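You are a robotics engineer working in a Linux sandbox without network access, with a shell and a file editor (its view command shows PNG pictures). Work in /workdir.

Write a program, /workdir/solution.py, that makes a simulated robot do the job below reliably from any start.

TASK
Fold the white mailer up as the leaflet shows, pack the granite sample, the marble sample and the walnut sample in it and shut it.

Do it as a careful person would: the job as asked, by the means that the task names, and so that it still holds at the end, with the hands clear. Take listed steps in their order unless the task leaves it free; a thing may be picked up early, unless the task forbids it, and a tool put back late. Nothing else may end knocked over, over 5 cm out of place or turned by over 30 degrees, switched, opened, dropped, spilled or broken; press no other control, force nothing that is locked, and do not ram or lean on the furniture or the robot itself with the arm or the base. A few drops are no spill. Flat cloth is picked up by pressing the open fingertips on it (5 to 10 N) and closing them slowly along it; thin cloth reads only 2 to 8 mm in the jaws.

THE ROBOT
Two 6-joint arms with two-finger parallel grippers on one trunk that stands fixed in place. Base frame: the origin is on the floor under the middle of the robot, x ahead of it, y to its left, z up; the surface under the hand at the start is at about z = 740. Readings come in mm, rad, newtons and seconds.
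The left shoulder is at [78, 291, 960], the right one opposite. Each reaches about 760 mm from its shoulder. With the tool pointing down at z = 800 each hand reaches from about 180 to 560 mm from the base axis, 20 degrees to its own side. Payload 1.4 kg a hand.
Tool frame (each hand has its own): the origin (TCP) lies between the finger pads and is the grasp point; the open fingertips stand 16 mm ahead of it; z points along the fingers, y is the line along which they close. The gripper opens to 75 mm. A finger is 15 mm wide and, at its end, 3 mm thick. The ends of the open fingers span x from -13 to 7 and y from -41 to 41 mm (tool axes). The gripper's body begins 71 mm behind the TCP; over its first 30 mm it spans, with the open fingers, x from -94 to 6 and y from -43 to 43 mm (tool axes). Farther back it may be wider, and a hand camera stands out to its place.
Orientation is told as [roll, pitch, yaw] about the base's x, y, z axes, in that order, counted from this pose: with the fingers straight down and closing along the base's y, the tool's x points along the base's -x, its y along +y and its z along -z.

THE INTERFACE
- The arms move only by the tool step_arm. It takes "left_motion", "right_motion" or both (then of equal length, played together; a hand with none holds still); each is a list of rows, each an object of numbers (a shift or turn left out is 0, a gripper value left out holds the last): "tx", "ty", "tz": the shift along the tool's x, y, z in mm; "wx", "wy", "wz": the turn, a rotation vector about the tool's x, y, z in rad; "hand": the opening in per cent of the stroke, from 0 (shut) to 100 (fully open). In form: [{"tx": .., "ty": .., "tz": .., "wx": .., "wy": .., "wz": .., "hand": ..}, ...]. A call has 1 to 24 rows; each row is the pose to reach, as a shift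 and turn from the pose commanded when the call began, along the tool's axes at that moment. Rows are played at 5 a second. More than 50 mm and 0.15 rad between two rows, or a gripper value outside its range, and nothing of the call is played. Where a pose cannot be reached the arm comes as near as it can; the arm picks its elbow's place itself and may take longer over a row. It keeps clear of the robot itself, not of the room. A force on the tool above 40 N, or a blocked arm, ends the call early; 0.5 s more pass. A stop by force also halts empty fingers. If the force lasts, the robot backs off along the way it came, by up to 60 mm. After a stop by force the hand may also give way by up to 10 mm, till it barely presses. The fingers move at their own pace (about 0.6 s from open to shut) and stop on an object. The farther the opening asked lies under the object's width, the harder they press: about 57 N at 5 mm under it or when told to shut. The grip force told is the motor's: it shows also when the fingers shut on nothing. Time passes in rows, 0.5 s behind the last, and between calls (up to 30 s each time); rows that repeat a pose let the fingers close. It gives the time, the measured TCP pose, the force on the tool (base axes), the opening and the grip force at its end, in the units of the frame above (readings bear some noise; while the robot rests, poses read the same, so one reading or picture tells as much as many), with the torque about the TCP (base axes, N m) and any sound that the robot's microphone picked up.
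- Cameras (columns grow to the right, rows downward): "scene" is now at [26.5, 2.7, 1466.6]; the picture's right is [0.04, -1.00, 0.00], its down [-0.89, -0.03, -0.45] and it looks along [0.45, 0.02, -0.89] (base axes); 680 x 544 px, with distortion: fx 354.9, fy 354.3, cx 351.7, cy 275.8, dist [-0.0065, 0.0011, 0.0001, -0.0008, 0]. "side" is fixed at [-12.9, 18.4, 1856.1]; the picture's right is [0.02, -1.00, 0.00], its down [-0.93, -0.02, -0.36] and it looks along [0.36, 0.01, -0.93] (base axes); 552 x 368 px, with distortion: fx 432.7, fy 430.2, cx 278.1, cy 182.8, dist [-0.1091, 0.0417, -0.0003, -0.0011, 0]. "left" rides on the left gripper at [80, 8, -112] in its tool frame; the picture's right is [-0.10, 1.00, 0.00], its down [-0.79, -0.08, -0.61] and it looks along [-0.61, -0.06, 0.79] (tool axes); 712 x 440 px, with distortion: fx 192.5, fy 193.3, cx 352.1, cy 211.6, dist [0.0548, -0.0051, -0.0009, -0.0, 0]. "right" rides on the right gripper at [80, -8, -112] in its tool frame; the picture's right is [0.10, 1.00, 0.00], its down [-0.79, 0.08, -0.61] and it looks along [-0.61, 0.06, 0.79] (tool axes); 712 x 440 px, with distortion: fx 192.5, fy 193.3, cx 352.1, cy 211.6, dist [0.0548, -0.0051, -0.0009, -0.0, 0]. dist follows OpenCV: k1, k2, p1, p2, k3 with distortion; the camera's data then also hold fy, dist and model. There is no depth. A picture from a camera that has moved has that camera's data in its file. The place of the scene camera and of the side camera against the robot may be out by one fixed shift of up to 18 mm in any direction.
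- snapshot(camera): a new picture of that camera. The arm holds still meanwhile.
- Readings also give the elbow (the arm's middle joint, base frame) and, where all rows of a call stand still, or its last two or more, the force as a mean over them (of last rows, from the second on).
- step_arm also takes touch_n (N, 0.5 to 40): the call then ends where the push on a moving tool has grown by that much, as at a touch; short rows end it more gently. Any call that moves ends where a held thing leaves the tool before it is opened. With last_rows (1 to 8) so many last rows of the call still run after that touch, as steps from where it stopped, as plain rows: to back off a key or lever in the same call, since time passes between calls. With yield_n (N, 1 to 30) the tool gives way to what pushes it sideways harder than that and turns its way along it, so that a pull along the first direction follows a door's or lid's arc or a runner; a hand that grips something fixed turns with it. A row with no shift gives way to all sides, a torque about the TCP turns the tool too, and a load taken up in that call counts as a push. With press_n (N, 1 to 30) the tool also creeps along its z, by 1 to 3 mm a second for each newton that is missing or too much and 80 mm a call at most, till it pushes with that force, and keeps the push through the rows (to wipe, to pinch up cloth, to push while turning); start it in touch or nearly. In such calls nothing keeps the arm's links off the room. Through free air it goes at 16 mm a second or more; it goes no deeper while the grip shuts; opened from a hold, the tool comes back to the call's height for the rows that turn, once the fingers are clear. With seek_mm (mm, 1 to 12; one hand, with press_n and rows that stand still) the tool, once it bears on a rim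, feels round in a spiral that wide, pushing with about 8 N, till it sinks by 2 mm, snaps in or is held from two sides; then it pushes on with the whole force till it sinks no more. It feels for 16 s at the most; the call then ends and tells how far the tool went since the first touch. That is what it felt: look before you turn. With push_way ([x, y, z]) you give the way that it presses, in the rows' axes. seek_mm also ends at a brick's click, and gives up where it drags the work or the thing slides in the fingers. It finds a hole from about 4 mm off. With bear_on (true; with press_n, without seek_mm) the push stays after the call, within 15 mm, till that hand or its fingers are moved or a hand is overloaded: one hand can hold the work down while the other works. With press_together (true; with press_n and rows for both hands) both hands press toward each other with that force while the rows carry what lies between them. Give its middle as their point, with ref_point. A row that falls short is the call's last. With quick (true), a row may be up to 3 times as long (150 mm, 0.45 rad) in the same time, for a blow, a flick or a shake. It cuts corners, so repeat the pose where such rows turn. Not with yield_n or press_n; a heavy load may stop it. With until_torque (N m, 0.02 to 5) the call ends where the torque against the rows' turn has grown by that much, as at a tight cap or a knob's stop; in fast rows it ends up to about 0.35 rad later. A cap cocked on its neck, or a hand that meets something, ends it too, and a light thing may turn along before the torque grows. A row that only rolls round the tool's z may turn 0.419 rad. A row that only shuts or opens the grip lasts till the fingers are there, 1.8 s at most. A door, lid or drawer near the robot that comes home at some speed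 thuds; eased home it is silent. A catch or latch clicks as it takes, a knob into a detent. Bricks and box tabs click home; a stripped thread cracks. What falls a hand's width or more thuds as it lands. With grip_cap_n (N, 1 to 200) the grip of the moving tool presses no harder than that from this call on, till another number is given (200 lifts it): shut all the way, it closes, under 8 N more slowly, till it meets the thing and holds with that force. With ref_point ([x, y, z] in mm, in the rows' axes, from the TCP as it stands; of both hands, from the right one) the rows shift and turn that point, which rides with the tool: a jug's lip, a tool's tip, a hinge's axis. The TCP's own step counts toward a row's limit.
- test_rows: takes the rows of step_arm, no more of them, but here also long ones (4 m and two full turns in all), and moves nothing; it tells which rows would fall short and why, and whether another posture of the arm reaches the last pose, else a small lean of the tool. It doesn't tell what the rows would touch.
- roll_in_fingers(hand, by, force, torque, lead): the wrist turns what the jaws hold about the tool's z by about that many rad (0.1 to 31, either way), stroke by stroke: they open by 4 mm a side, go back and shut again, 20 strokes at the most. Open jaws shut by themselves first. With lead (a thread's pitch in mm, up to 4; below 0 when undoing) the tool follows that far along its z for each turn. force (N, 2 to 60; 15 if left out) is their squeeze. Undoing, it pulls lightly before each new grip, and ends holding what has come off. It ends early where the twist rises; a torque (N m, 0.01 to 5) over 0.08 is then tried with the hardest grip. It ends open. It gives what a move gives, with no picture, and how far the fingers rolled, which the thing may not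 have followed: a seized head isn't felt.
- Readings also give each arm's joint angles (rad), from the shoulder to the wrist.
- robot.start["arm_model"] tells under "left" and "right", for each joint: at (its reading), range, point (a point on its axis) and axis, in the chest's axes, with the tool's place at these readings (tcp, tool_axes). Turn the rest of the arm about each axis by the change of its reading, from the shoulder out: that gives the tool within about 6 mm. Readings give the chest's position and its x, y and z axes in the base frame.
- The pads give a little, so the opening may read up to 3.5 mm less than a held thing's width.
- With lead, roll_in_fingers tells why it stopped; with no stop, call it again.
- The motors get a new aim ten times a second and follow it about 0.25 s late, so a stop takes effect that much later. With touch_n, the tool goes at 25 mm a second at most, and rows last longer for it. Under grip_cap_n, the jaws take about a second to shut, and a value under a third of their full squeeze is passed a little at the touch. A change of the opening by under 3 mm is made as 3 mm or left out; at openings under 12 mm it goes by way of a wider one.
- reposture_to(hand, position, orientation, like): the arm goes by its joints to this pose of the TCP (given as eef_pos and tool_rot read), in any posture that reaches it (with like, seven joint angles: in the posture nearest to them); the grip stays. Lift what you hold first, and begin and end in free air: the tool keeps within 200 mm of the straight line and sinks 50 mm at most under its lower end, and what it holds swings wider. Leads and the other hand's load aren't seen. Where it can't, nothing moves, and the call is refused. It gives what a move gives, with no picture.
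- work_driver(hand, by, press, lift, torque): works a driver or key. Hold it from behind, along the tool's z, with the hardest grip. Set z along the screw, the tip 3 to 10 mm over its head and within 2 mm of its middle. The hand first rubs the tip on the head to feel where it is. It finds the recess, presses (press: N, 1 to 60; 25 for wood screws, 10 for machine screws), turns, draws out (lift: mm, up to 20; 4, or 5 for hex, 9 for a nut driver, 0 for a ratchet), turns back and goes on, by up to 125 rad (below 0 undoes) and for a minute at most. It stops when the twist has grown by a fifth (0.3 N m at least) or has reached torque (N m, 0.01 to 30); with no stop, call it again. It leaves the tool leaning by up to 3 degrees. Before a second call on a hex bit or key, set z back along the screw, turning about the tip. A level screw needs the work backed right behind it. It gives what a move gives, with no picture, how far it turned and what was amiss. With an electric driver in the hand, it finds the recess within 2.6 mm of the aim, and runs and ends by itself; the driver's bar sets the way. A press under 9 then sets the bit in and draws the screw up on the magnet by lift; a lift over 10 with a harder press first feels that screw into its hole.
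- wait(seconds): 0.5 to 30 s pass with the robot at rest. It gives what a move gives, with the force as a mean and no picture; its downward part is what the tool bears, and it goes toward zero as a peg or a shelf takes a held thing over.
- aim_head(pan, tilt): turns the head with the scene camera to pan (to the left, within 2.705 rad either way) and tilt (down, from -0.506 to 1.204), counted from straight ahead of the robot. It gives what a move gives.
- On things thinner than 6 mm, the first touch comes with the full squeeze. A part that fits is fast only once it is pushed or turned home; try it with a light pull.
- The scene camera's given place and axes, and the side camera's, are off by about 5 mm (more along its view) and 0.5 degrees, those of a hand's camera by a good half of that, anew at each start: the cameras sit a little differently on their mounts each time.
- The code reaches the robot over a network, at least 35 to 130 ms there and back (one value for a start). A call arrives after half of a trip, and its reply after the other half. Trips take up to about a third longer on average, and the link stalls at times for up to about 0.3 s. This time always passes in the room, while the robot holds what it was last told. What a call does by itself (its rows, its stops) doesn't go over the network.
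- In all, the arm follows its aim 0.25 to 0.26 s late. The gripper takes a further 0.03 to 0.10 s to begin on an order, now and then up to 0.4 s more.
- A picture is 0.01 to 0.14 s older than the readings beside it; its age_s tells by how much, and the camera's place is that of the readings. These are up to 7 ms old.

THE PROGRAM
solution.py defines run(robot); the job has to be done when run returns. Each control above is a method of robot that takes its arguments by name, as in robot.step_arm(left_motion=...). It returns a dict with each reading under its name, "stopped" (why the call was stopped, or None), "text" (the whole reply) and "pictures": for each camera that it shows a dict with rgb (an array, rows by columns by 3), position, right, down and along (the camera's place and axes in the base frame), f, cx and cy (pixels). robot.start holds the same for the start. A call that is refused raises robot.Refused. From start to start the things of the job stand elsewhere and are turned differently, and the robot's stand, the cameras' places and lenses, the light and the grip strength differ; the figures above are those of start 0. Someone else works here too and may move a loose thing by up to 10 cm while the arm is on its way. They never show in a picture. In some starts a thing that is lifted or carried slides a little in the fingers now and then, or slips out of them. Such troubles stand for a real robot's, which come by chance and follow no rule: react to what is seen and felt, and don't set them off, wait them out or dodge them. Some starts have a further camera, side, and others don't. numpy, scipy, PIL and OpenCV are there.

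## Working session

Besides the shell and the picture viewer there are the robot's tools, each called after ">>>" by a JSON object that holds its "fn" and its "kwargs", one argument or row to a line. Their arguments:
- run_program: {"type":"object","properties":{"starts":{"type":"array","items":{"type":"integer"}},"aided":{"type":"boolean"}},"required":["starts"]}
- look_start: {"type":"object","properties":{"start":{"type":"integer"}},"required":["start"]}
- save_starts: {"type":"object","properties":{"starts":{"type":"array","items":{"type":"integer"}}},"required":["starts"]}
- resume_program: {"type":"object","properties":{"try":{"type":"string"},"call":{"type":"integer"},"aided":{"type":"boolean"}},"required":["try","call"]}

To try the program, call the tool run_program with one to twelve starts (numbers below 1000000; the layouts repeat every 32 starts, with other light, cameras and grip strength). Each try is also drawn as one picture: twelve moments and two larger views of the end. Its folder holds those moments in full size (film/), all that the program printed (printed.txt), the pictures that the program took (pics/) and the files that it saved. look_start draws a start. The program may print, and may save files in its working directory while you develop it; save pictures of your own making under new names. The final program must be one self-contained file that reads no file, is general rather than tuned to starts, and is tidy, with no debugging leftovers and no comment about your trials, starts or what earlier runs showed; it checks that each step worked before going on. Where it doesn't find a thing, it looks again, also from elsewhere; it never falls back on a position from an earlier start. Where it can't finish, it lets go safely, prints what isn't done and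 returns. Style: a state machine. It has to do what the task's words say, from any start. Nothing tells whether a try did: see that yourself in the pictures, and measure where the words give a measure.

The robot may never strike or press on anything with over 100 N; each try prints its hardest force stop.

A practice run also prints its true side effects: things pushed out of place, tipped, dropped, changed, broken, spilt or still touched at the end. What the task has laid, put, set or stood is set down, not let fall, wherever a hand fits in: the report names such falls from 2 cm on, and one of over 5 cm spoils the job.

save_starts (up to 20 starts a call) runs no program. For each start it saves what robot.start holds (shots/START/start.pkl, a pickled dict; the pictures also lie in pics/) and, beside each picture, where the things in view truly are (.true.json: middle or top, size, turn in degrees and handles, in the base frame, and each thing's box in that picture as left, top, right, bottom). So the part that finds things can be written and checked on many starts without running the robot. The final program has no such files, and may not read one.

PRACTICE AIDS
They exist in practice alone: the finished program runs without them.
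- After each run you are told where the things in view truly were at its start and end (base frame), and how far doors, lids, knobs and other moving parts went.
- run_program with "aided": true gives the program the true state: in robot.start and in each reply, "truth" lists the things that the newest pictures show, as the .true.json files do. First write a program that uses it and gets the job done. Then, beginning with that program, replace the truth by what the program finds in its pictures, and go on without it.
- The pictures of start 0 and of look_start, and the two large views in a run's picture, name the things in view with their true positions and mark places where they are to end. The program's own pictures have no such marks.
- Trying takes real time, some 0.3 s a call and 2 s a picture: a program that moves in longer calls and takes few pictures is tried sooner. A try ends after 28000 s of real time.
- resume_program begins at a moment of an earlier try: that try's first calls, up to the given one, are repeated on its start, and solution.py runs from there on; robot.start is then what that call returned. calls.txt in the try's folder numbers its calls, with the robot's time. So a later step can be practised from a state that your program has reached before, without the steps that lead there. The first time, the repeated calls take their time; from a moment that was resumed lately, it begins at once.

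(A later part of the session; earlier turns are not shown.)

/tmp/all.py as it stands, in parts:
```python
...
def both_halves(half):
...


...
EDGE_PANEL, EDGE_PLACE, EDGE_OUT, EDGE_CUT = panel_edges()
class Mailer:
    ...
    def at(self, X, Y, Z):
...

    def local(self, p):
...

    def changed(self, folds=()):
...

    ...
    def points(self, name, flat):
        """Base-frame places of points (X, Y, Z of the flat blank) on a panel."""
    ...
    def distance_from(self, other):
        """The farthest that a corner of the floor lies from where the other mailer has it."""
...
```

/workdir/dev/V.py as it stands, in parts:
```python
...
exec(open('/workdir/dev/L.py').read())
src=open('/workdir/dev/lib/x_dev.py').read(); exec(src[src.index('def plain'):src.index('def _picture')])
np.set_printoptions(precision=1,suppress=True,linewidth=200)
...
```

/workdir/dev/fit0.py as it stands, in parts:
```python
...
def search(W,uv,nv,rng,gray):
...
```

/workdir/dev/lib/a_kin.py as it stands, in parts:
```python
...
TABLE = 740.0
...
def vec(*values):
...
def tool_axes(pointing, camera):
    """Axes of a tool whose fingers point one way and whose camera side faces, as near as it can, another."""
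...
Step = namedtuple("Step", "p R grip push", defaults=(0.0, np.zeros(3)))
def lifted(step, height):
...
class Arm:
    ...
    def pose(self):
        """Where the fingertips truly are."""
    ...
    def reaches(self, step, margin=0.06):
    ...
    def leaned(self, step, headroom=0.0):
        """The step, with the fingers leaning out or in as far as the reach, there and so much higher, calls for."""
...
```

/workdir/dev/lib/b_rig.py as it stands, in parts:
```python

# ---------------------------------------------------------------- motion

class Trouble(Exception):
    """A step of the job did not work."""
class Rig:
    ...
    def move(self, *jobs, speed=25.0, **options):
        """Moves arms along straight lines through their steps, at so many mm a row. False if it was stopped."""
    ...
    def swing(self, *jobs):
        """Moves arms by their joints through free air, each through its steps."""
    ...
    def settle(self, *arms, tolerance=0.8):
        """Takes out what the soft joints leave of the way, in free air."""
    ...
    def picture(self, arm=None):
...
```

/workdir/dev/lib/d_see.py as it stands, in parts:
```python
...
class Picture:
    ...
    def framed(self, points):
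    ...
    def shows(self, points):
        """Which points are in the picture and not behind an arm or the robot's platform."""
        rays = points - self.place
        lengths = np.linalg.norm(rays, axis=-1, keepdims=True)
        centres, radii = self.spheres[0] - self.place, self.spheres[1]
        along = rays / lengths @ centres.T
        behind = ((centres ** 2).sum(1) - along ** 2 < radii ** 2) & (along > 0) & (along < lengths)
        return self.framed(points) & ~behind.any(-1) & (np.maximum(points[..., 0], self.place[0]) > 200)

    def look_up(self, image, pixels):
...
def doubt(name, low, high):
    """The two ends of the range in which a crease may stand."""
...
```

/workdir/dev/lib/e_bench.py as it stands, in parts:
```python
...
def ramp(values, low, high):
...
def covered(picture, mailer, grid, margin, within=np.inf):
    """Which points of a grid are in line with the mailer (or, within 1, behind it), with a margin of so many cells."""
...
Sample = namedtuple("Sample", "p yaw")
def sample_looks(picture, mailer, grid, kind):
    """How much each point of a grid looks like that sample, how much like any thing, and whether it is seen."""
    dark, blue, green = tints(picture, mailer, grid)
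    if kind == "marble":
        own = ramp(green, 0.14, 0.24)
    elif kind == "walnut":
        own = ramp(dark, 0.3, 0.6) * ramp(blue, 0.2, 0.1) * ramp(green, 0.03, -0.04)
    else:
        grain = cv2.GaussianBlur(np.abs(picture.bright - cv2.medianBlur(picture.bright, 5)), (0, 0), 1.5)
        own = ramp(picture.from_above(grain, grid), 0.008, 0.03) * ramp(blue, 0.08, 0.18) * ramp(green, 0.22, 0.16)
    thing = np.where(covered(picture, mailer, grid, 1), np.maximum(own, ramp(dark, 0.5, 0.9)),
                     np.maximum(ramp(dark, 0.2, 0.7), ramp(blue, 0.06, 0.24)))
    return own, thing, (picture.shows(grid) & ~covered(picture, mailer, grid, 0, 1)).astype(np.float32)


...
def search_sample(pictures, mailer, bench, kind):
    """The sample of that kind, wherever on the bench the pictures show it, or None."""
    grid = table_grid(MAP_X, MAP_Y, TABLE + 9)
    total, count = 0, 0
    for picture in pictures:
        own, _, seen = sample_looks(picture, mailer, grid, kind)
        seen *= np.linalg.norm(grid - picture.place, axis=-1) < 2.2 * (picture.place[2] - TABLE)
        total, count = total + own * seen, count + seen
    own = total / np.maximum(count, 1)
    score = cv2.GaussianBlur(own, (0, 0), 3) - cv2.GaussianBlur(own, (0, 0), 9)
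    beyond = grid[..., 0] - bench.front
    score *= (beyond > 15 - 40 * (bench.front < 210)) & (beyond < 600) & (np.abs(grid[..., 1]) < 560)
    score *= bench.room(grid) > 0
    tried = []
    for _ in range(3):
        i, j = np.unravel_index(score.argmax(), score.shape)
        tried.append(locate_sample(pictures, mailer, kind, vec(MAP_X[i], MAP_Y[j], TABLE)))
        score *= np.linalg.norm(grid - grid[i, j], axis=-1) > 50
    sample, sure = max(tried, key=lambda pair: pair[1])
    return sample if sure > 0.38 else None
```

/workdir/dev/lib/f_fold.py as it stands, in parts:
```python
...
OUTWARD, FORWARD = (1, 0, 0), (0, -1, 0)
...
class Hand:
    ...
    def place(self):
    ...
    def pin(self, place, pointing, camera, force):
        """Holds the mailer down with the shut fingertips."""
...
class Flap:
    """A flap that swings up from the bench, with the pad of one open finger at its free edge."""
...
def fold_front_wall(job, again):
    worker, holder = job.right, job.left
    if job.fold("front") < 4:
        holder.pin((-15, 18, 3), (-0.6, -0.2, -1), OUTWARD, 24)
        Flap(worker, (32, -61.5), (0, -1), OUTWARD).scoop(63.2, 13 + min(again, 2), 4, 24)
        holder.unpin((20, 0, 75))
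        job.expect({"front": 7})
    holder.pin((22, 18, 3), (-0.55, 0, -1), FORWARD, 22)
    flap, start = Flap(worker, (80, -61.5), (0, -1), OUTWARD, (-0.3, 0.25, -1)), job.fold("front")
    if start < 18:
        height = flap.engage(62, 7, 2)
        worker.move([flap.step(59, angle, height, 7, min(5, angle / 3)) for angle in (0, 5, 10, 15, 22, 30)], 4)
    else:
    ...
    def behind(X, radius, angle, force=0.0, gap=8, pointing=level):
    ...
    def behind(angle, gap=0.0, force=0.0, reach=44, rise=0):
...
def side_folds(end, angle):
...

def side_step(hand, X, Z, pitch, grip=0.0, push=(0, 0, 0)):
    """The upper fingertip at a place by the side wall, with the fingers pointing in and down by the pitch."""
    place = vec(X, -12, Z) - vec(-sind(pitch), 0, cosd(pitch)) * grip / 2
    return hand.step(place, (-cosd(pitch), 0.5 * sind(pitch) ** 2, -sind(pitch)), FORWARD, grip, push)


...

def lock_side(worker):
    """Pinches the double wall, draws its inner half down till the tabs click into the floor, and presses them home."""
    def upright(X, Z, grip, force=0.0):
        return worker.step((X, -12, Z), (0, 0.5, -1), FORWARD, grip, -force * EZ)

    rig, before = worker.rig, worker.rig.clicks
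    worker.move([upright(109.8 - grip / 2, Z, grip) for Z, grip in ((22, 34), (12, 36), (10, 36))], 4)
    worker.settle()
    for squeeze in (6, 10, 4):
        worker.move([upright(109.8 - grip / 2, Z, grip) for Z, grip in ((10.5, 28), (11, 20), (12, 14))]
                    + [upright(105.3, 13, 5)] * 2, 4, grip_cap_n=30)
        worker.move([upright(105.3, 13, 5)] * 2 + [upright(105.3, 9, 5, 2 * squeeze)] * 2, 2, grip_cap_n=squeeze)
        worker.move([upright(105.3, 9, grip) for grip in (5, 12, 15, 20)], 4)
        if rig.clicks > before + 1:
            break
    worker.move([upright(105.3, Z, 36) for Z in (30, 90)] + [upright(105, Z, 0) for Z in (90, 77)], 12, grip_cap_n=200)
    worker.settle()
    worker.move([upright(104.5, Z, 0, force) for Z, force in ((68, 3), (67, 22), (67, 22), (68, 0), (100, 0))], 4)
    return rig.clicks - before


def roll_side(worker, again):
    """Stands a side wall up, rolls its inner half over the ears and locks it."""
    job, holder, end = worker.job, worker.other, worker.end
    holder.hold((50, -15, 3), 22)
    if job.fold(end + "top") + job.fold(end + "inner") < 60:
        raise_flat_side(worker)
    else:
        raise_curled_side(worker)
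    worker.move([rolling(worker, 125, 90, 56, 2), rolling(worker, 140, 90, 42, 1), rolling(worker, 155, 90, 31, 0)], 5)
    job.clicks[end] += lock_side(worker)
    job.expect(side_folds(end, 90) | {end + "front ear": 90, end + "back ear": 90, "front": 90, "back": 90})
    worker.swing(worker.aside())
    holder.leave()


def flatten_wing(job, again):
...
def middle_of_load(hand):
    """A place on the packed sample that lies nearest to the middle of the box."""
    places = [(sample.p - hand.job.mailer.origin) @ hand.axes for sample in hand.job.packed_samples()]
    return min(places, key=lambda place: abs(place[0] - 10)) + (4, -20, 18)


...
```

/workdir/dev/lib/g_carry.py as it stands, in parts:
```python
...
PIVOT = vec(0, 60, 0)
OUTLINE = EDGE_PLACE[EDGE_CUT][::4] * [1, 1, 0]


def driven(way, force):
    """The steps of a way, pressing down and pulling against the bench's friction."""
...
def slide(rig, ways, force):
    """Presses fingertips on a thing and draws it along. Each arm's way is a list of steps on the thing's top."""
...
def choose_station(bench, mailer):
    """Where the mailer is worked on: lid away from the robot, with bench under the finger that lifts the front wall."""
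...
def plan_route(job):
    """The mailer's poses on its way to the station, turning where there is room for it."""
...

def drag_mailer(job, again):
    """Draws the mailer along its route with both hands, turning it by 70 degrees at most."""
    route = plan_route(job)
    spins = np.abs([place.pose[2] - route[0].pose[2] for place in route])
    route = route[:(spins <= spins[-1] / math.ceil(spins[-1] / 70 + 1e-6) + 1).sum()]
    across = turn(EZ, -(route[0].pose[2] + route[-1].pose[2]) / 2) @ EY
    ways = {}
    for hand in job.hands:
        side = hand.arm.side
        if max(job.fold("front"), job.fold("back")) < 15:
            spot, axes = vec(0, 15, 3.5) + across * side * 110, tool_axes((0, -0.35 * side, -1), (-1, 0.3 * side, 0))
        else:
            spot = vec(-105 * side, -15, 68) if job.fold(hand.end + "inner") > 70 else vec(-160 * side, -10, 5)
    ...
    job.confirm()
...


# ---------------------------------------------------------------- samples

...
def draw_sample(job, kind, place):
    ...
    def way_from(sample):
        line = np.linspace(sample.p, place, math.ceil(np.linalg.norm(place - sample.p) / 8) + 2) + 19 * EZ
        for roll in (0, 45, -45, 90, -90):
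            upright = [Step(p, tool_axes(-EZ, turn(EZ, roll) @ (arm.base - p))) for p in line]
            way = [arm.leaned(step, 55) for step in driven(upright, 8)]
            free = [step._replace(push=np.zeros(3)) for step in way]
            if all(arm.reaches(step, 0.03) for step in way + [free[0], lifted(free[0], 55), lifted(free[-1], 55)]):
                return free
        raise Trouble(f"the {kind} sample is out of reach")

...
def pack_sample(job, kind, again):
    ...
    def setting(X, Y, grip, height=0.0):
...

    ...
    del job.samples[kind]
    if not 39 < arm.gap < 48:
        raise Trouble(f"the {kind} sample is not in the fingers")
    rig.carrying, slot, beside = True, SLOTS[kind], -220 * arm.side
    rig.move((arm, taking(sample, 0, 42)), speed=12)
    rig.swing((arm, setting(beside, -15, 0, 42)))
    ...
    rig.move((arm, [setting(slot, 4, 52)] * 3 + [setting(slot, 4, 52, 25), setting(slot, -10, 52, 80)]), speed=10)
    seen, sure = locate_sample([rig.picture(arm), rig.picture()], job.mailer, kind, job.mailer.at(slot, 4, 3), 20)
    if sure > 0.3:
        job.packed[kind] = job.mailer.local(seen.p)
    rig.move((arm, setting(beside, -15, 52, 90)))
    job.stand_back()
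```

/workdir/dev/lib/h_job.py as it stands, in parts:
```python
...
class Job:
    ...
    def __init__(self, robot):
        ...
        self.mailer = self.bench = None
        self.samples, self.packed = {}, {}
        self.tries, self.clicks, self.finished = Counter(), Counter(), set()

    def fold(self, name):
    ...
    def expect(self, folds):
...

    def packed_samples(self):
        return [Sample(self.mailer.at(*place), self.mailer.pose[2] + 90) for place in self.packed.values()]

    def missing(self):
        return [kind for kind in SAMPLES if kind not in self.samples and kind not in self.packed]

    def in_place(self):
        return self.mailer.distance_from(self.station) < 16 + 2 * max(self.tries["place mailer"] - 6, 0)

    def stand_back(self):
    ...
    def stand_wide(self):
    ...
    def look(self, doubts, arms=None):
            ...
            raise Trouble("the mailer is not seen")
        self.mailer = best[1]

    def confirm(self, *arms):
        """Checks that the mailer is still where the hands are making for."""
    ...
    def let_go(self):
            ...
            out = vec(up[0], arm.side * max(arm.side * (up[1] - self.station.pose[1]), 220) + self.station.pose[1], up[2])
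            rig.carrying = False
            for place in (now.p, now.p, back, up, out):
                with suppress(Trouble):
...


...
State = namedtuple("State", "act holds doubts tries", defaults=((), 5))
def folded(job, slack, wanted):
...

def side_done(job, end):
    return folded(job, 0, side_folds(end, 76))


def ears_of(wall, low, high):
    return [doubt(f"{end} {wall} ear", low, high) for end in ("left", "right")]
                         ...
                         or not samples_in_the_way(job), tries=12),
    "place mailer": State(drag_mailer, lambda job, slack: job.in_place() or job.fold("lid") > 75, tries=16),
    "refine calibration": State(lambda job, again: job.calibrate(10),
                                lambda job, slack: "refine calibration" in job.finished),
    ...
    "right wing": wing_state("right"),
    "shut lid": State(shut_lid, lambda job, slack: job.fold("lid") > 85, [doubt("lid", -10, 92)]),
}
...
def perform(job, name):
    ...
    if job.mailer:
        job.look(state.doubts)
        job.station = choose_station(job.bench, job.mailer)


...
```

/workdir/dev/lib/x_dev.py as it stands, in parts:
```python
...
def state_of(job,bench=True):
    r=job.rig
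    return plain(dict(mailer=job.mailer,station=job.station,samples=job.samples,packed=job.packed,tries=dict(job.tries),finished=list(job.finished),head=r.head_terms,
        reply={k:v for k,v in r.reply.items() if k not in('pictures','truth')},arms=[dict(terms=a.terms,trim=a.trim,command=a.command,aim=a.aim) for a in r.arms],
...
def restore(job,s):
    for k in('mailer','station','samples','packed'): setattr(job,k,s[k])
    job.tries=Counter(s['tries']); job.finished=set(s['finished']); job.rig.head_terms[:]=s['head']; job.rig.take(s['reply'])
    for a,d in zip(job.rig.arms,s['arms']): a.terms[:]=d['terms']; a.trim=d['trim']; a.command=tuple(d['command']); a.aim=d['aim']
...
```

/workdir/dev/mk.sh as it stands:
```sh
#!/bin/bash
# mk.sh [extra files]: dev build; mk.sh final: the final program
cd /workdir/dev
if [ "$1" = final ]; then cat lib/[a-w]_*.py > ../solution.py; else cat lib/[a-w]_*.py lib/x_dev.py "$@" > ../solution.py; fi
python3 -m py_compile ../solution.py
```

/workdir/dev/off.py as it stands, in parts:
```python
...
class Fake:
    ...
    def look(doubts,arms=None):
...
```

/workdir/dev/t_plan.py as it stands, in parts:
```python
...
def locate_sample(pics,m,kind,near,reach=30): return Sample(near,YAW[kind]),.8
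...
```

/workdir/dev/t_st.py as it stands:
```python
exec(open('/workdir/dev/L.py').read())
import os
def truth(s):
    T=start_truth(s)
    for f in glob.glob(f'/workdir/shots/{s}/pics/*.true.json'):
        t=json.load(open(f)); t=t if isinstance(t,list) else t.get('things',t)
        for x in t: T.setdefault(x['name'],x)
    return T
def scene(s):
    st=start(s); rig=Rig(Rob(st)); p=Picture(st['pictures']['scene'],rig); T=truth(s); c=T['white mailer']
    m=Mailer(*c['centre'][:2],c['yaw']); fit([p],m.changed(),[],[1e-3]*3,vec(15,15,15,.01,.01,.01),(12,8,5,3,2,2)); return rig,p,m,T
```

View /workdir/view/a.png

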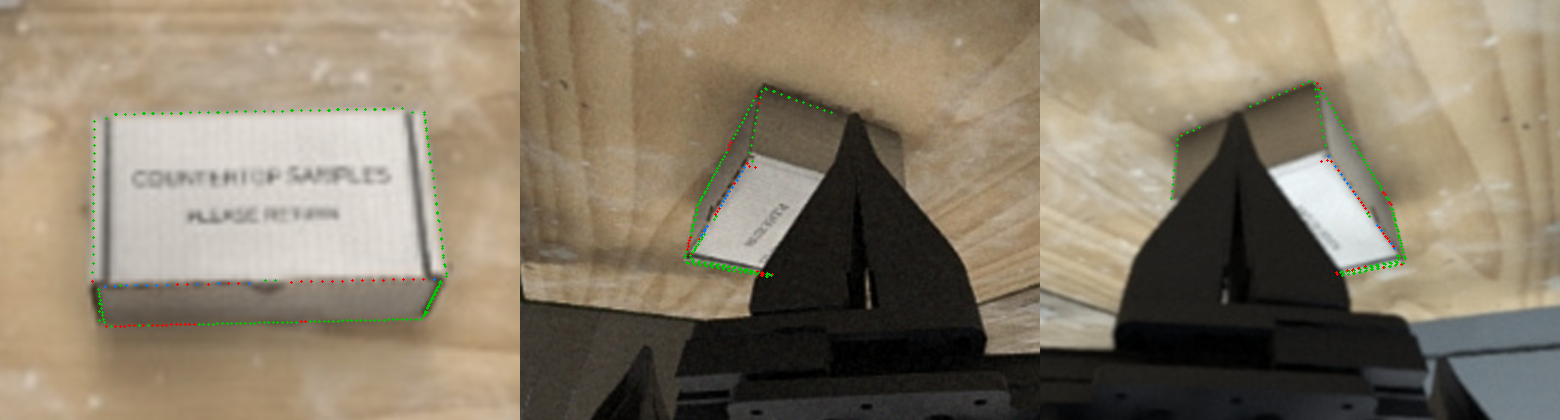

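```bash
cd /workdir/dev; cat > /tmp/ed.py <<'E'
def sub(f,*pairs):
    p='/workdir/dev/lib/'+f+'.py'; s=open(p).read()
    for a,b in zip(pairs[::2],pairs[1::2]):
        assert s.count(a)==1,(f,s.count(a),a)
        s=s.replace(a,b)
    open(p,'w').write(s)
def between(f,a,b,new):
    p='/workdir/dev/lib/'+f+'.py'; s=open(p).read(); i=s.index(a); j=s.index(b,i) if b else len(s); open(p,'w').write(s[:i]+new+s[j:])
E
cp /tmp/ed.py ed.py; cat > /tmp/a.py <<'E'
exec(open('/workdir/dev/ed.py').read())
sub('d_see','''        return self.framed(points) & ~behind.any(-1) & (np.maximum(points[..., 0], self.place[0]) > 200)
''','''        at_platform = self.place[2] + rays[..., 2] * max(168 - self.place[0], 0) / np.maximum(rays[..., 0], 1)
        return self.framed(points) & ~behind.any(-1) & (points[..., 0] > 168) & (at_platform > 856 * (self.place[0] < 168))
''')
sub('e_bench','''        own = ramp(dark, 0.3, 0.6) * ramp(blue, 0.2, 0.1) * ramp(green, 0.03, -0.04)
''','''        own = ramp(blue / 3 - green, 0.02, 0.05) * ramp(dark, -0.1, 0.15) * ramp(blue, 0.42, 0.3)
''','''np.maximum(ramp(dark, 0.2, 0.7), ramp(blue, 0.06, 0.24)))
    return own, thing, (picture.shows(grid) & ~covered(picture, mailer, grid, 0, 1)).astype(np.float32)
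''','''np.maximum.reduce([own, ramp(dark, 0.2, 0.7), ramp(blue, 0.06, 0.24)]))
    steep = np.linalg.norm(grid - picture.place, axis=-1) < 2.2 * (picture.place[2] - TABLE)
    return own, thing, (steep & picture.shows(grid) & ~covered(picture, mailer, grid, 0, 1)).astype(np.float32)
''','''        seen *= np.linalg.norm(grid - picture.place, axis=-1) < 2.2 * (picture.place[2] - TABLE)
''','')
sub('f_fold','''holder.pin((-15, 18, 3), (-0.6, -0.2, -1), OUTWARD, 24)
        Flap(worker, (32, -61.5), (0, -1), OUTWARD).scoop''','''holder.pin((-15, 18, 3), (-0.72, -0.2, -1), OUTWARD, 24)
        Flap(worker, (32, -61.5), (0, -1), OUTWARD, (-0.22, 0.19, -1)).scoop''')
between('f_fold','def lock_side','def roll_side','''def lock_side(worker):
    """Pinches the double wall, draws its inner half down till the tabs click into the floor, and presses them home."""
    def upright(X, Z, grip, outward=0.0, down=0.0):
        return worker.step((X, -12, Z), (0, 0.5, -1), FORWARD, grip, (outward, 0, -down))

    rig, before = worker.rig, worker.rig.clicks
    worker.move([upright(109.8 - grip / 2, Z, grip) for Z, grip in ((22, 34), (12, 36), (10, 36))], 4)
    worker.settle()
    worker.move([upright(109.8 - grip / 2, Z, grip) for Z, grip in ((10.5, 28), (11, 20), (12, 14))], 4)
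    for force in (4, 6, 3, 5):
        worker.move([upright(105.3, 13, 5)] * 4, 4, grip_cap_n=30)
        if rig.clicks > before + 1:
            break
        worker.move([upright(105.3, 13, 5, force)] * 2 + [upright(107, 13, 13, force), upright(108, 12, 16, force),
                                                          upright(108, 8, 16, force, force)], 2, grip_cap_n=6)
        worker.move([upright(105.3, 8, 16), upright(105.3, 13, 16)], 3)
    worker.move([upright(105.3, Z, grip) for Z, grip in ((12, 14), (12, 24), (30, 36), (90, 36))]
                + [upright(105, Z, 0) for Z in (90, 77)], 10, grip_cap_n=200)
    worker.settle()
    worker.move([upright(104.5, Z, 0, 0, force) for Z, force in ((68, 3), (67, 22), (67, 22), (68, 0), (100, 0))], 4)
    return rig.clicks - before


''')
sub('f_fold','''    job.clicks[end] += lock_side(worker)
    job.expect(side_folds(end, 90) | {end + "front ear": 90, end + "back ear": 90, "front": 90, "back": 90})
''','''    job.clicks[end] += lock_side(worker)
    shut = side_folds(end, 90) | {end + "front ear": 90, end + "back ear": 90}
    job.expect(shut | {"front": 90, "back": 90})
    if job.clicks[end] > 1 or again > 1 and job.clicks[end]:
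        job.locked.update(shut)
''','''    places = [(sample.p - hand.job.mailer.origin) @ hand.axes for sample in hand.job.packed_samples()]
''','''    places = [place * [-hand.arm.side, 1, 1] for place in hand.job.packed.values()]
''')
between('g_carry','def drag_mailer','# ------------------------------------------------------------'+'---- samples','''def drag_ways(job, route):
    """For each arm, the steps of a fingertip that rides on the mailer, as far as can be from the other's; or None."""
    def way(arm, spot, places):
        axes = tool_axes((0.1, -0.35 * arm.side, -1), (-0.4, arm.side, 0))
        return [arm.leaned(Step(place.at(*spot), axes), 55) for place in places]

    def usable(arm, steps):
        return all(step.p[0] > job.bench.front + 12 and arm.reaches(step) and arm.reaches(lifted(step, 55))
                   for step in steps + driven(steps, 8))

    keys, options = [route[round(k)] for k in np.linspace(0, len(route) - 1, 5)], []
    for arm in job.rig.arms:
        if max(job.fold("front"), job.fold("back")) < 15:
            spots = CORNER_SPOTS
        elif job.fold(arm.name + " outer") > 30:
            spots = [(-105 * arm.side, -15, 68)]
        else:
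            spots = [(-X * arm.side, Y, 5) for X in (229, 160) for Y in (-30, 30)]
        options.append([spot for spot in spots if usable(arm, way(arm, spot, keys))])
    pairs = [(left, right) for left in options[0] for right in options[1]
             if min((place.at(*left) - place.at(*right))[1] for place in keys) > 190]
    if pairs:
        pair = max(pairs, key=lambda spots: math.dist(*spots))
        return {arm: way(arm, spot, route) for arm, spot in zip(job.rig.arms, pair)}


def drag_mailer(job, again):
    """Draws the mailer along its route with both hands, as far as they can go without letting go."""
    route = plan_route(job)
    spins = np.abs([place.pose[2] - route[0].pose[2] for place in route])
    route = route[:(spins <= spins[-1] / math.ceil(spins[-1] / 70 + 1e-6) + 1).sum()]
    while not (ways := drag_ways(job, route)):
        if len(route) < 4:
            raise Trouble("the mailer is out of reach")
        route = route[:len(route) * 2 // 3]
    job.rig.swing(*[(arm, lifted(way[0], 55)) for arm, way in ways.items()])
    job.confirm()
    slide(job.rig, ways, 7 + min(again, 6) / 2)
    job.mailer = route[-1]
    job.stand_back()


''')
sub('g_carry','''OUTLINE = EDGE_PLACE[EDGE_CUT][::4] * [1, 1, 0]
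''','''OUTLINE = EDGE_PLACE[EDGE_CUT][::4] * [1, 1, 0]
CORNER_SPOTS = [(X, Y, 3.5) for X, Y in both_halves([(92, -112), (150, -95), (227, -42), (227, 42), (150, 95),
                                                     (138, 200), (72, 286)])]
''','''        for roll in (0, 45, -45, 90, -90):
''','''        for roll in (0, 45, -45, 90, -90, 110, -110):
''','''            if all(arm.reaches(step, 0.03) for step in way + [free[0], lifted(free[0], 55), lifted(free[-1], 55)]):
''','''            in_view = (free[0].p + free[0].R @ vec(80, 0, -128))[0] > min(180, 380 - sample.p[0])
            ends = [free[0], lifted(free[0], 55), lifted(free[-1], 55)]
            if in_view and all(arm.reaches(step, 0.03) for step in way + ends):
''','''    rig.carrying = False
    rig.move((arm, [setting(slot, 4, 52)] * 3''','''    if not 39 < arm.gap < 48:
        raise Trouble(f"the {kind} sample has left the fingers")
    rig.carrying = False
    rig.move((arm, [setting(slot, 4, 52)] * 3''','''    seen, sure = locate_sample([rig.picture(arm), rig.picture()], job.mailer, kind, job.mailer.at(slot, 4, 3), 20)
    if sure > 0.3:
        job.packed[kind] = job.mailer.local(seen.p)
''','''    if locate_sample([rig.picture(arm), rig.picture()], job.mailer, kind, job.mailer.at(slot, 4, 3), 20)[1] > 0.25:
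        job.packed[kind] = vec(slot, 4, 3)
''')
sub('h_job','''        self.samples, self.packed = {}, {}
''','''        self.samples, self.packed, self.locked = {}, {}, {}
''','''    def packed_samples(self):
        return [Sample(self.mailer.at(*place), self.mailer.pose[2] + 90) for place in self.packed.values()]

''','','''    def in_place(self):
        return self.mailer.distance_from(self.station) < 16 + 2 * max(self.tries["place mailer"] - 6, 0)
''','''    def in_place(self, tolerance):
        return self.mailer.distance_from(self.station) < tolerance or self.fold("lid") > 75
''','''        self.mailer = best[1]
''','''        self.mailer = best[1].changed(self.locked)

    def review(self, doubts):
        """Looks at what has come of a step, and again from farther off if the mailer is not made out."""
        try:
            self.look(doubts, None if "calibrate" in self.finished else [])
        except Trouble:
            self.stand_wide()
            self.look(doubts, [])
            self.stand_back()
        self.station = choose_station(self.bench, self.mailer)
''','''    return folded(job, 0, side_folds(end, 76))
''','''    return end + "inner" in job.locked
''','''    "place mailer": State(drag_mailer, lambda job, slack: job.in_place() or job.fold("lid") > 75, tries=16),
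''','''    "bring mailer": State(drag_mailer, lambda job, slack: job.in_place(45), tries=12),
    "place mailer": State(drag_mailer, lambda job, slack: job.in_place(11 + slack), tries=10),
''','''job.fold("lid") > 85, [doubt("lid", -10, 92)]''','''job.fold("lid") > 81, [doubt("lid", -10, 92)]''',
'''        job.look(state.doubts)
        job.station = choose_station(job.bench, job.mailer)
''','''        job.review(state.doubts)
''')
sub('x_dev','packed=job.packed,tries','packed=job.packed,locked=job.locked,clicks=dict(job.clicks),tries',
"    job.tries=Counter(s['tries']);","    job.locked=s.get('locked',{}); job.clicks=Counter(s.get('clicks',{})); job.tries=Counter(s['tries']);")
E
python3 /tmp/a.py; cat t_plan.py
```

```text
exec(open('/workdir/dev/off.py').read().replace("'off.py' in","'zzz' in")); exec(open('/workdir/dev/t_st.py').read().split('\n',1)[1])
import traceback
def locate_sample(pics,m,kind,near,reach=30): return Sample(near,YAW[kind]),.8
ims=[]
for s in map(int,sys.argv[1:]):
    rig,p,m,T=scene(s); f,job=fake_job(*m.pose,False,s); job.bench=Bench(p,m); job.station=choose_station(job.bench,m)
    YAW={k:T[k+' sample']['yaw']+90 for k in SAMPLES}; job.samples={k:Sample(vec(*T[k+' sample']['centre'][:2],740),YAW[k]) for k in SAMPLES}
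    g=table_grid(np.arange(850,100,-4.),np.arange(600,-600,-4.)); im=p.from_above(p.rgb[:,:,::-1].copy(),g); px=lambda q:(int((600-q[1])/4),int((850-q[0])/4))
    out=f'{s} y0={job.station.pose[1]:.0f}'; job.stand_wide(); job.stand_back(); t0=time.time()
    try:
        for n in range(6):
            if not samples_in_the_way(job): break
            old=dict(job.samples); clear_bench(job,0)
            for k in SAMPLES:
                if old[k] is not job.samples[k]: cv2.arrowedLine(im,px(old[k].p),px(job.samples[k].p),(0,0,255),1); out+=f' {k[0]}{job.samples[k].p[:2].astype(int)}'
        out+=' '+f.report()
        for n in range(6):
            if job.in_place(): break
            r=plan_route(job)
            if n==0:
                for q in r[::2]:
                    for o in outline(q): im[np.clip(px(o)[1],0,len(im)-1),np.clip(px(o)[0],0,im.shape[1]-1)]=(255,0,0)
                out+=f' room={min(job.bench.room(outline(q)).min() for q in r):.0f}'
            drag_mailer(job,0); out+=f' >{job.mailer.pose.round().astype(int)}'+('!' if samples_in_the_way(job) else '')
        out+=' '+f.report()
        job.expect({k:90 for k in NAMES[1:] if k not in('lid','tuck') and 'wing' not in k}); job.station=choose_station(job.bench,job.mailer)
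        if not job.in_place(): drag_mailer(job,0)
        f.mingap=43; f.clear=True
        for k in SAMPLES:
            for n in range(3):
                if k not in job.packed: pack_sample(job,k,0); out+='' if k in job.packed else f' draw {k}'
        out+=' '+f.report()
    except Trouble as t: out+=' FAIL '+str(t)+str([l.split(',')[1] for l in traceback.format_exc().split('\n') if 'g_carry' in l])
    print(out,f'{time.time()-t0:.0f}s'); cv2.putText(im,str(s),(3,14),0,.5,(0,0,255)); ims.append(im)
sheet(ims,4,'p'+sys.argv[1])
```

```bash
cd /workdir/dev; cat > /tmp/a.py <<'E'
exec(open('/workdir/dev/ed.py').read())
sub('f_fold','''    shut = side_folds(end, 90) | {end + "front ear": 90, end + "back ear": 90}
    job.expect(shut | {"front": 90, "back": 90})
    if job.clicks[end] > 1 or again > 1 and job.clicks[end]:
        job.locked.update(shut)
''','''    job.expect(locked_folds(end) | {"front": 90, "back": 90})
''','''def side_step(hand''','''def locked_folds(end):
    return side_folds(end, 90) | {end + "front ear": 90, end + "back ear": 90}


def side_done(job, end):
    """Both tabs were heard to click home; or the wall has been pressed home three times and is seen to stay."""
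    standing = all(job.fold(name) > 70 for name in side_folds(end, 90))
    return job.clicks[end] > 1 or job.tries[end + "side"] > 2 and standing


def side_step(hand''')
sub('g_carry','> min(180, 380 - sample.p[0])','> 340 - 0.8 * sample.p[0]')
sub('h_job','self.samples, self.packed, self.locked = {}, {}, {}','self.samples, self.packed = {}, {}','''        self.mailer = best[1].changed(self.locked)
''','''        self.mailer = best[1]
        for hand in self.hands:
            if side_done(self, hand.end):
                self.expect(locked_folds(hand.end))
''','''def side_done(job, end):
    return end + "inner" in job.locked


''','')
sub('x_dev','locked=job.locked,','',"job.locked=s.get('locked',{}); ",'')
E
python3 /tmp/a.py; sed -i 's/job.in_place()/job.in_place(11)/g' t_plan.py; (python3 t_plan.py 0 1 2 3 4 5 6 7 8 9 10 > /tmp/p1.txt &  python3 t_plan.py 11 12 13 14 15 16 17 18 19 20 21 > /tmp/p2.txt; wait); cat /tmp/p1.txt /tmp/p2.txt | sed 's/  */ /g' | cut -c1-260
```

```text
0 y0=-10 g[350 350] m[470 350] room=157 >[382 -10 -90] 3s
1 y0=-10 room=169 >[478 17 163] FAIL the left hand can't reach [707. -10. 675.][' line 132', ' line 27'] 2s
2 y0=-10 w[ 370 -370] room=27 >[382 -10 -90] draw granite 4s
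3 y0=-10 m[360 350] w[ 350 -420] g[500 350] r keepout=4 room=148 >[382 -10 -90] 4s
4 y0=-10 g[350 350] room=120 >[382 -10 -90] draw marble draw walnut r keepout=0 5s
5 y0=-10 m[410 350] room=113 FAIL the left hand can't reach [668. 62. 798.][' line 132', ' line 35'] 1s
6 y0=-10 g[390 350] room=65 >[412 -87 -44] >[396 -10 -90] draw marble 5s
7 y0=-10 m[360 350] room=54 >[382 -10 -90] 3s
8 y0=-10 m[480 460] room=158 >[440 -10 -90] 3s
9 y0=-40 m[500 320] g[390 320] w[ 490 -400] room=25 >[440 -40 -90] 4s
10 y0=-10 w[ 480 -370] room=44 >[382 -10 -90] draw granite l keepout=-1 4s
11 y0=-10 m[350 350] g[460 350] room=112 >[382 -10 -90] 3s
12 y0=-10 w[ 350 -370] g[480 450] room=38 >[390 -10 -90] 3s
13 y0=-10 w[ 500 -370] room=21 FAIL the right hand can't reach [716. -23. 658.][' line 132', ' line 27'] 2s
14 y0=-10 m[470 350] room=0 >[382 -10 -90] draw granite 4s
15 y0=-10 g[400 350] room=115 >[427 -49 203] >[390 -10 270] draw walnut 5s
16 y0=-10 m[380 350] g[490 350] room=16 >[390 -10 -90] 4s
17 y0=-10 m[490 350] g[360 350] room=25 >[396 -10 -90] 4s
18 y0=-10 m[370 350] room=426 >[390 -10 -90] 3s
19 y0=-10 room=84 >[382 -10 -90] draw granite 4s
20 y0=-10 room=164 FAIL the left hand can't reach [726. 62. 713.][' line 132', ' line 34'] 1s
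21 y0=-10 room=33 >[382 -10 -90] draw granite l keepout=5 3s
```

```bash
cd /workdir/dev; cat > /tmp/a.py <<'E'
exec(open('/workdir/dev/ed.py').read())
sub('g_carry','''        return all(step.p[0] > job.bench.front + 12 and arm.reaches(step) and arm.reaches(lifted(step, 55))
                   for step in steps + driven(steps, 8))
''','''        return all(step.p[0] > job.bench.front + 12 and math.dist(step.p, arm.base) < 570
                   and arm.reaches(step) and arm.reaches(lifted(step, 55)) for step in steps + driven(steps, 8))
''')
E
python3 /tmp/a.py; cat >> t_plan.py <<'E'
E
sed -i "s/drag_mailer(job,0); out+=f' >{job.mailer.pose.round().astype(int)}'/drag_mailer(job,0); out+=f' >{job.mailer.pose.round().astype(int)}s{SEP[-1]:.0f}'/; s/^ims=\[\]/ims=[]; SEP=[]; _sl=slide\ndef slide(rig,ways,force): w=list(ways.values()); SEP.append(math.dist(w[0][0].p,w[-1][0].p)); _sl(rig,ways,force)/" t_plan.py
(python3 t_plan.py 0 1 2 3 4 5 6 7 8 9 10 > /tmp/p1.txt &  python3 t_plan.py 11 12 13 14 15 16 17 18 19 20 21 > /tmp/p2.txt; wait); cat /tmp/p1.txt /tmp/p2.txt | sed 's/  */ /g; s/ [gmw]\[[-0-9 ]*\]//g' | cut -c1-260
```

```text
0 y0=-10 room=157 >[382 -10 -90]s462 3s
1 y0=-10 room=169 >[478 17 163]s412 >[455 27 197]s430 >[439 16 232]s441 >[440 -10 270]s462 5s
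2 y0=-10 room=27 >[382 -10 -90]s462 draw granite 4s
3 y0=-10 r keepout=4 room=148 >[382 -10 -90]s438 4s
4 y0=-10 room=120 >[382 -10 -90]s462 draw marble draw walnut r keepout=0 5s
5 y0=-10 room=113 >[382 -10 -90]s438 3s
6 y0=-10 room=65 >[412 -87 -44]s441 >[396 -10 -90]s462 draw marble 5s
7 y0=-10 room=54 >[382 -10 -90]s462 3s
8 y0=-10 room=158 >[440 -10 -90]s462 3s
9 y0=-40 room=25 >[440 -40 -90]s462 4s
10 y0=-10 room=44 >[382 -10 -90]s462 draw granite l keepout=-1 3s
11 y0=-10 room=112 >[382 -10 -90]s462 3s
12 y0=-10 room=38 >[390 -10 -90]s462 3s
13 y0=-10 room=21 >[423 -60 -33]s399 >[382 -10 -90]s462 4s
14 y0=-10 room=0 >[382 -10 -90]s462 draw granite 3s
15 y0=-10 room=115 >[427 -49 203]s430 >[390 -10 270]s412 draw walnut 5s
16 y0=-10 room=16 >[390 -10 -90]s462 3s
17 y0=-10 room=25 >[396 -10 -90]s462 4s
18 y0=-10 room=426 >[390 -10 -90]s462 3s
19 y0=-10 room=84 >[382 -10 -90]s438 draw granite 4s
20 y0=-10 room=164 >[440 -10 -90]s355 draw walnut r table=-30 4s
21 y0=-10 room=33 >[382 -10 -90]s462 draw granite l keepout=5 3s
```

```bash
cd /workdir/dev; ./mk.sh; cat > sl.py <<'E'
# sl.py RUN: short summary of dev logs
import sys,glob,re
for d in sorted(glob.glob(f'/workdir/runs/{sys.argv[1]}_*'),key=lambda d:int(d.split('start')[1])):
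    try: L=open(d+'/log.txt').read().split('\n')
    except OSError: print(d,'no log'); continue
    out=[]
    for l in L:
        m=re.match(r'\[(\d+)\] >>> (.*?) (\d*) t=',l)
        if m and m[3]: out.append(f'{m[2]}#{m[3]}@{m[1]}')
        elif 'TROUBLE' in l: out.append('T'+re.sub(r'\s+TROUBLE.*?(Trouble|Refused):','',l.split(" ['")[0])[:75]+str(re.findall(r"'(\w+ \d+)'",l)[:2]).replace("'",''))
        elif 'heard' in l: out.append(l.split(']')[0]+']'+re.search(r"heard: ([^']*)",l)[1])
        elif re.search('END|FINISHED|STOPPED|Error',l): out.append(l[:90])
    print(d.split('_')[1],'|',' | '.join(out)[:int(sys.argv[2]) if len(sys.argv)>2 else 900])
E
```

```text
(no output)
```

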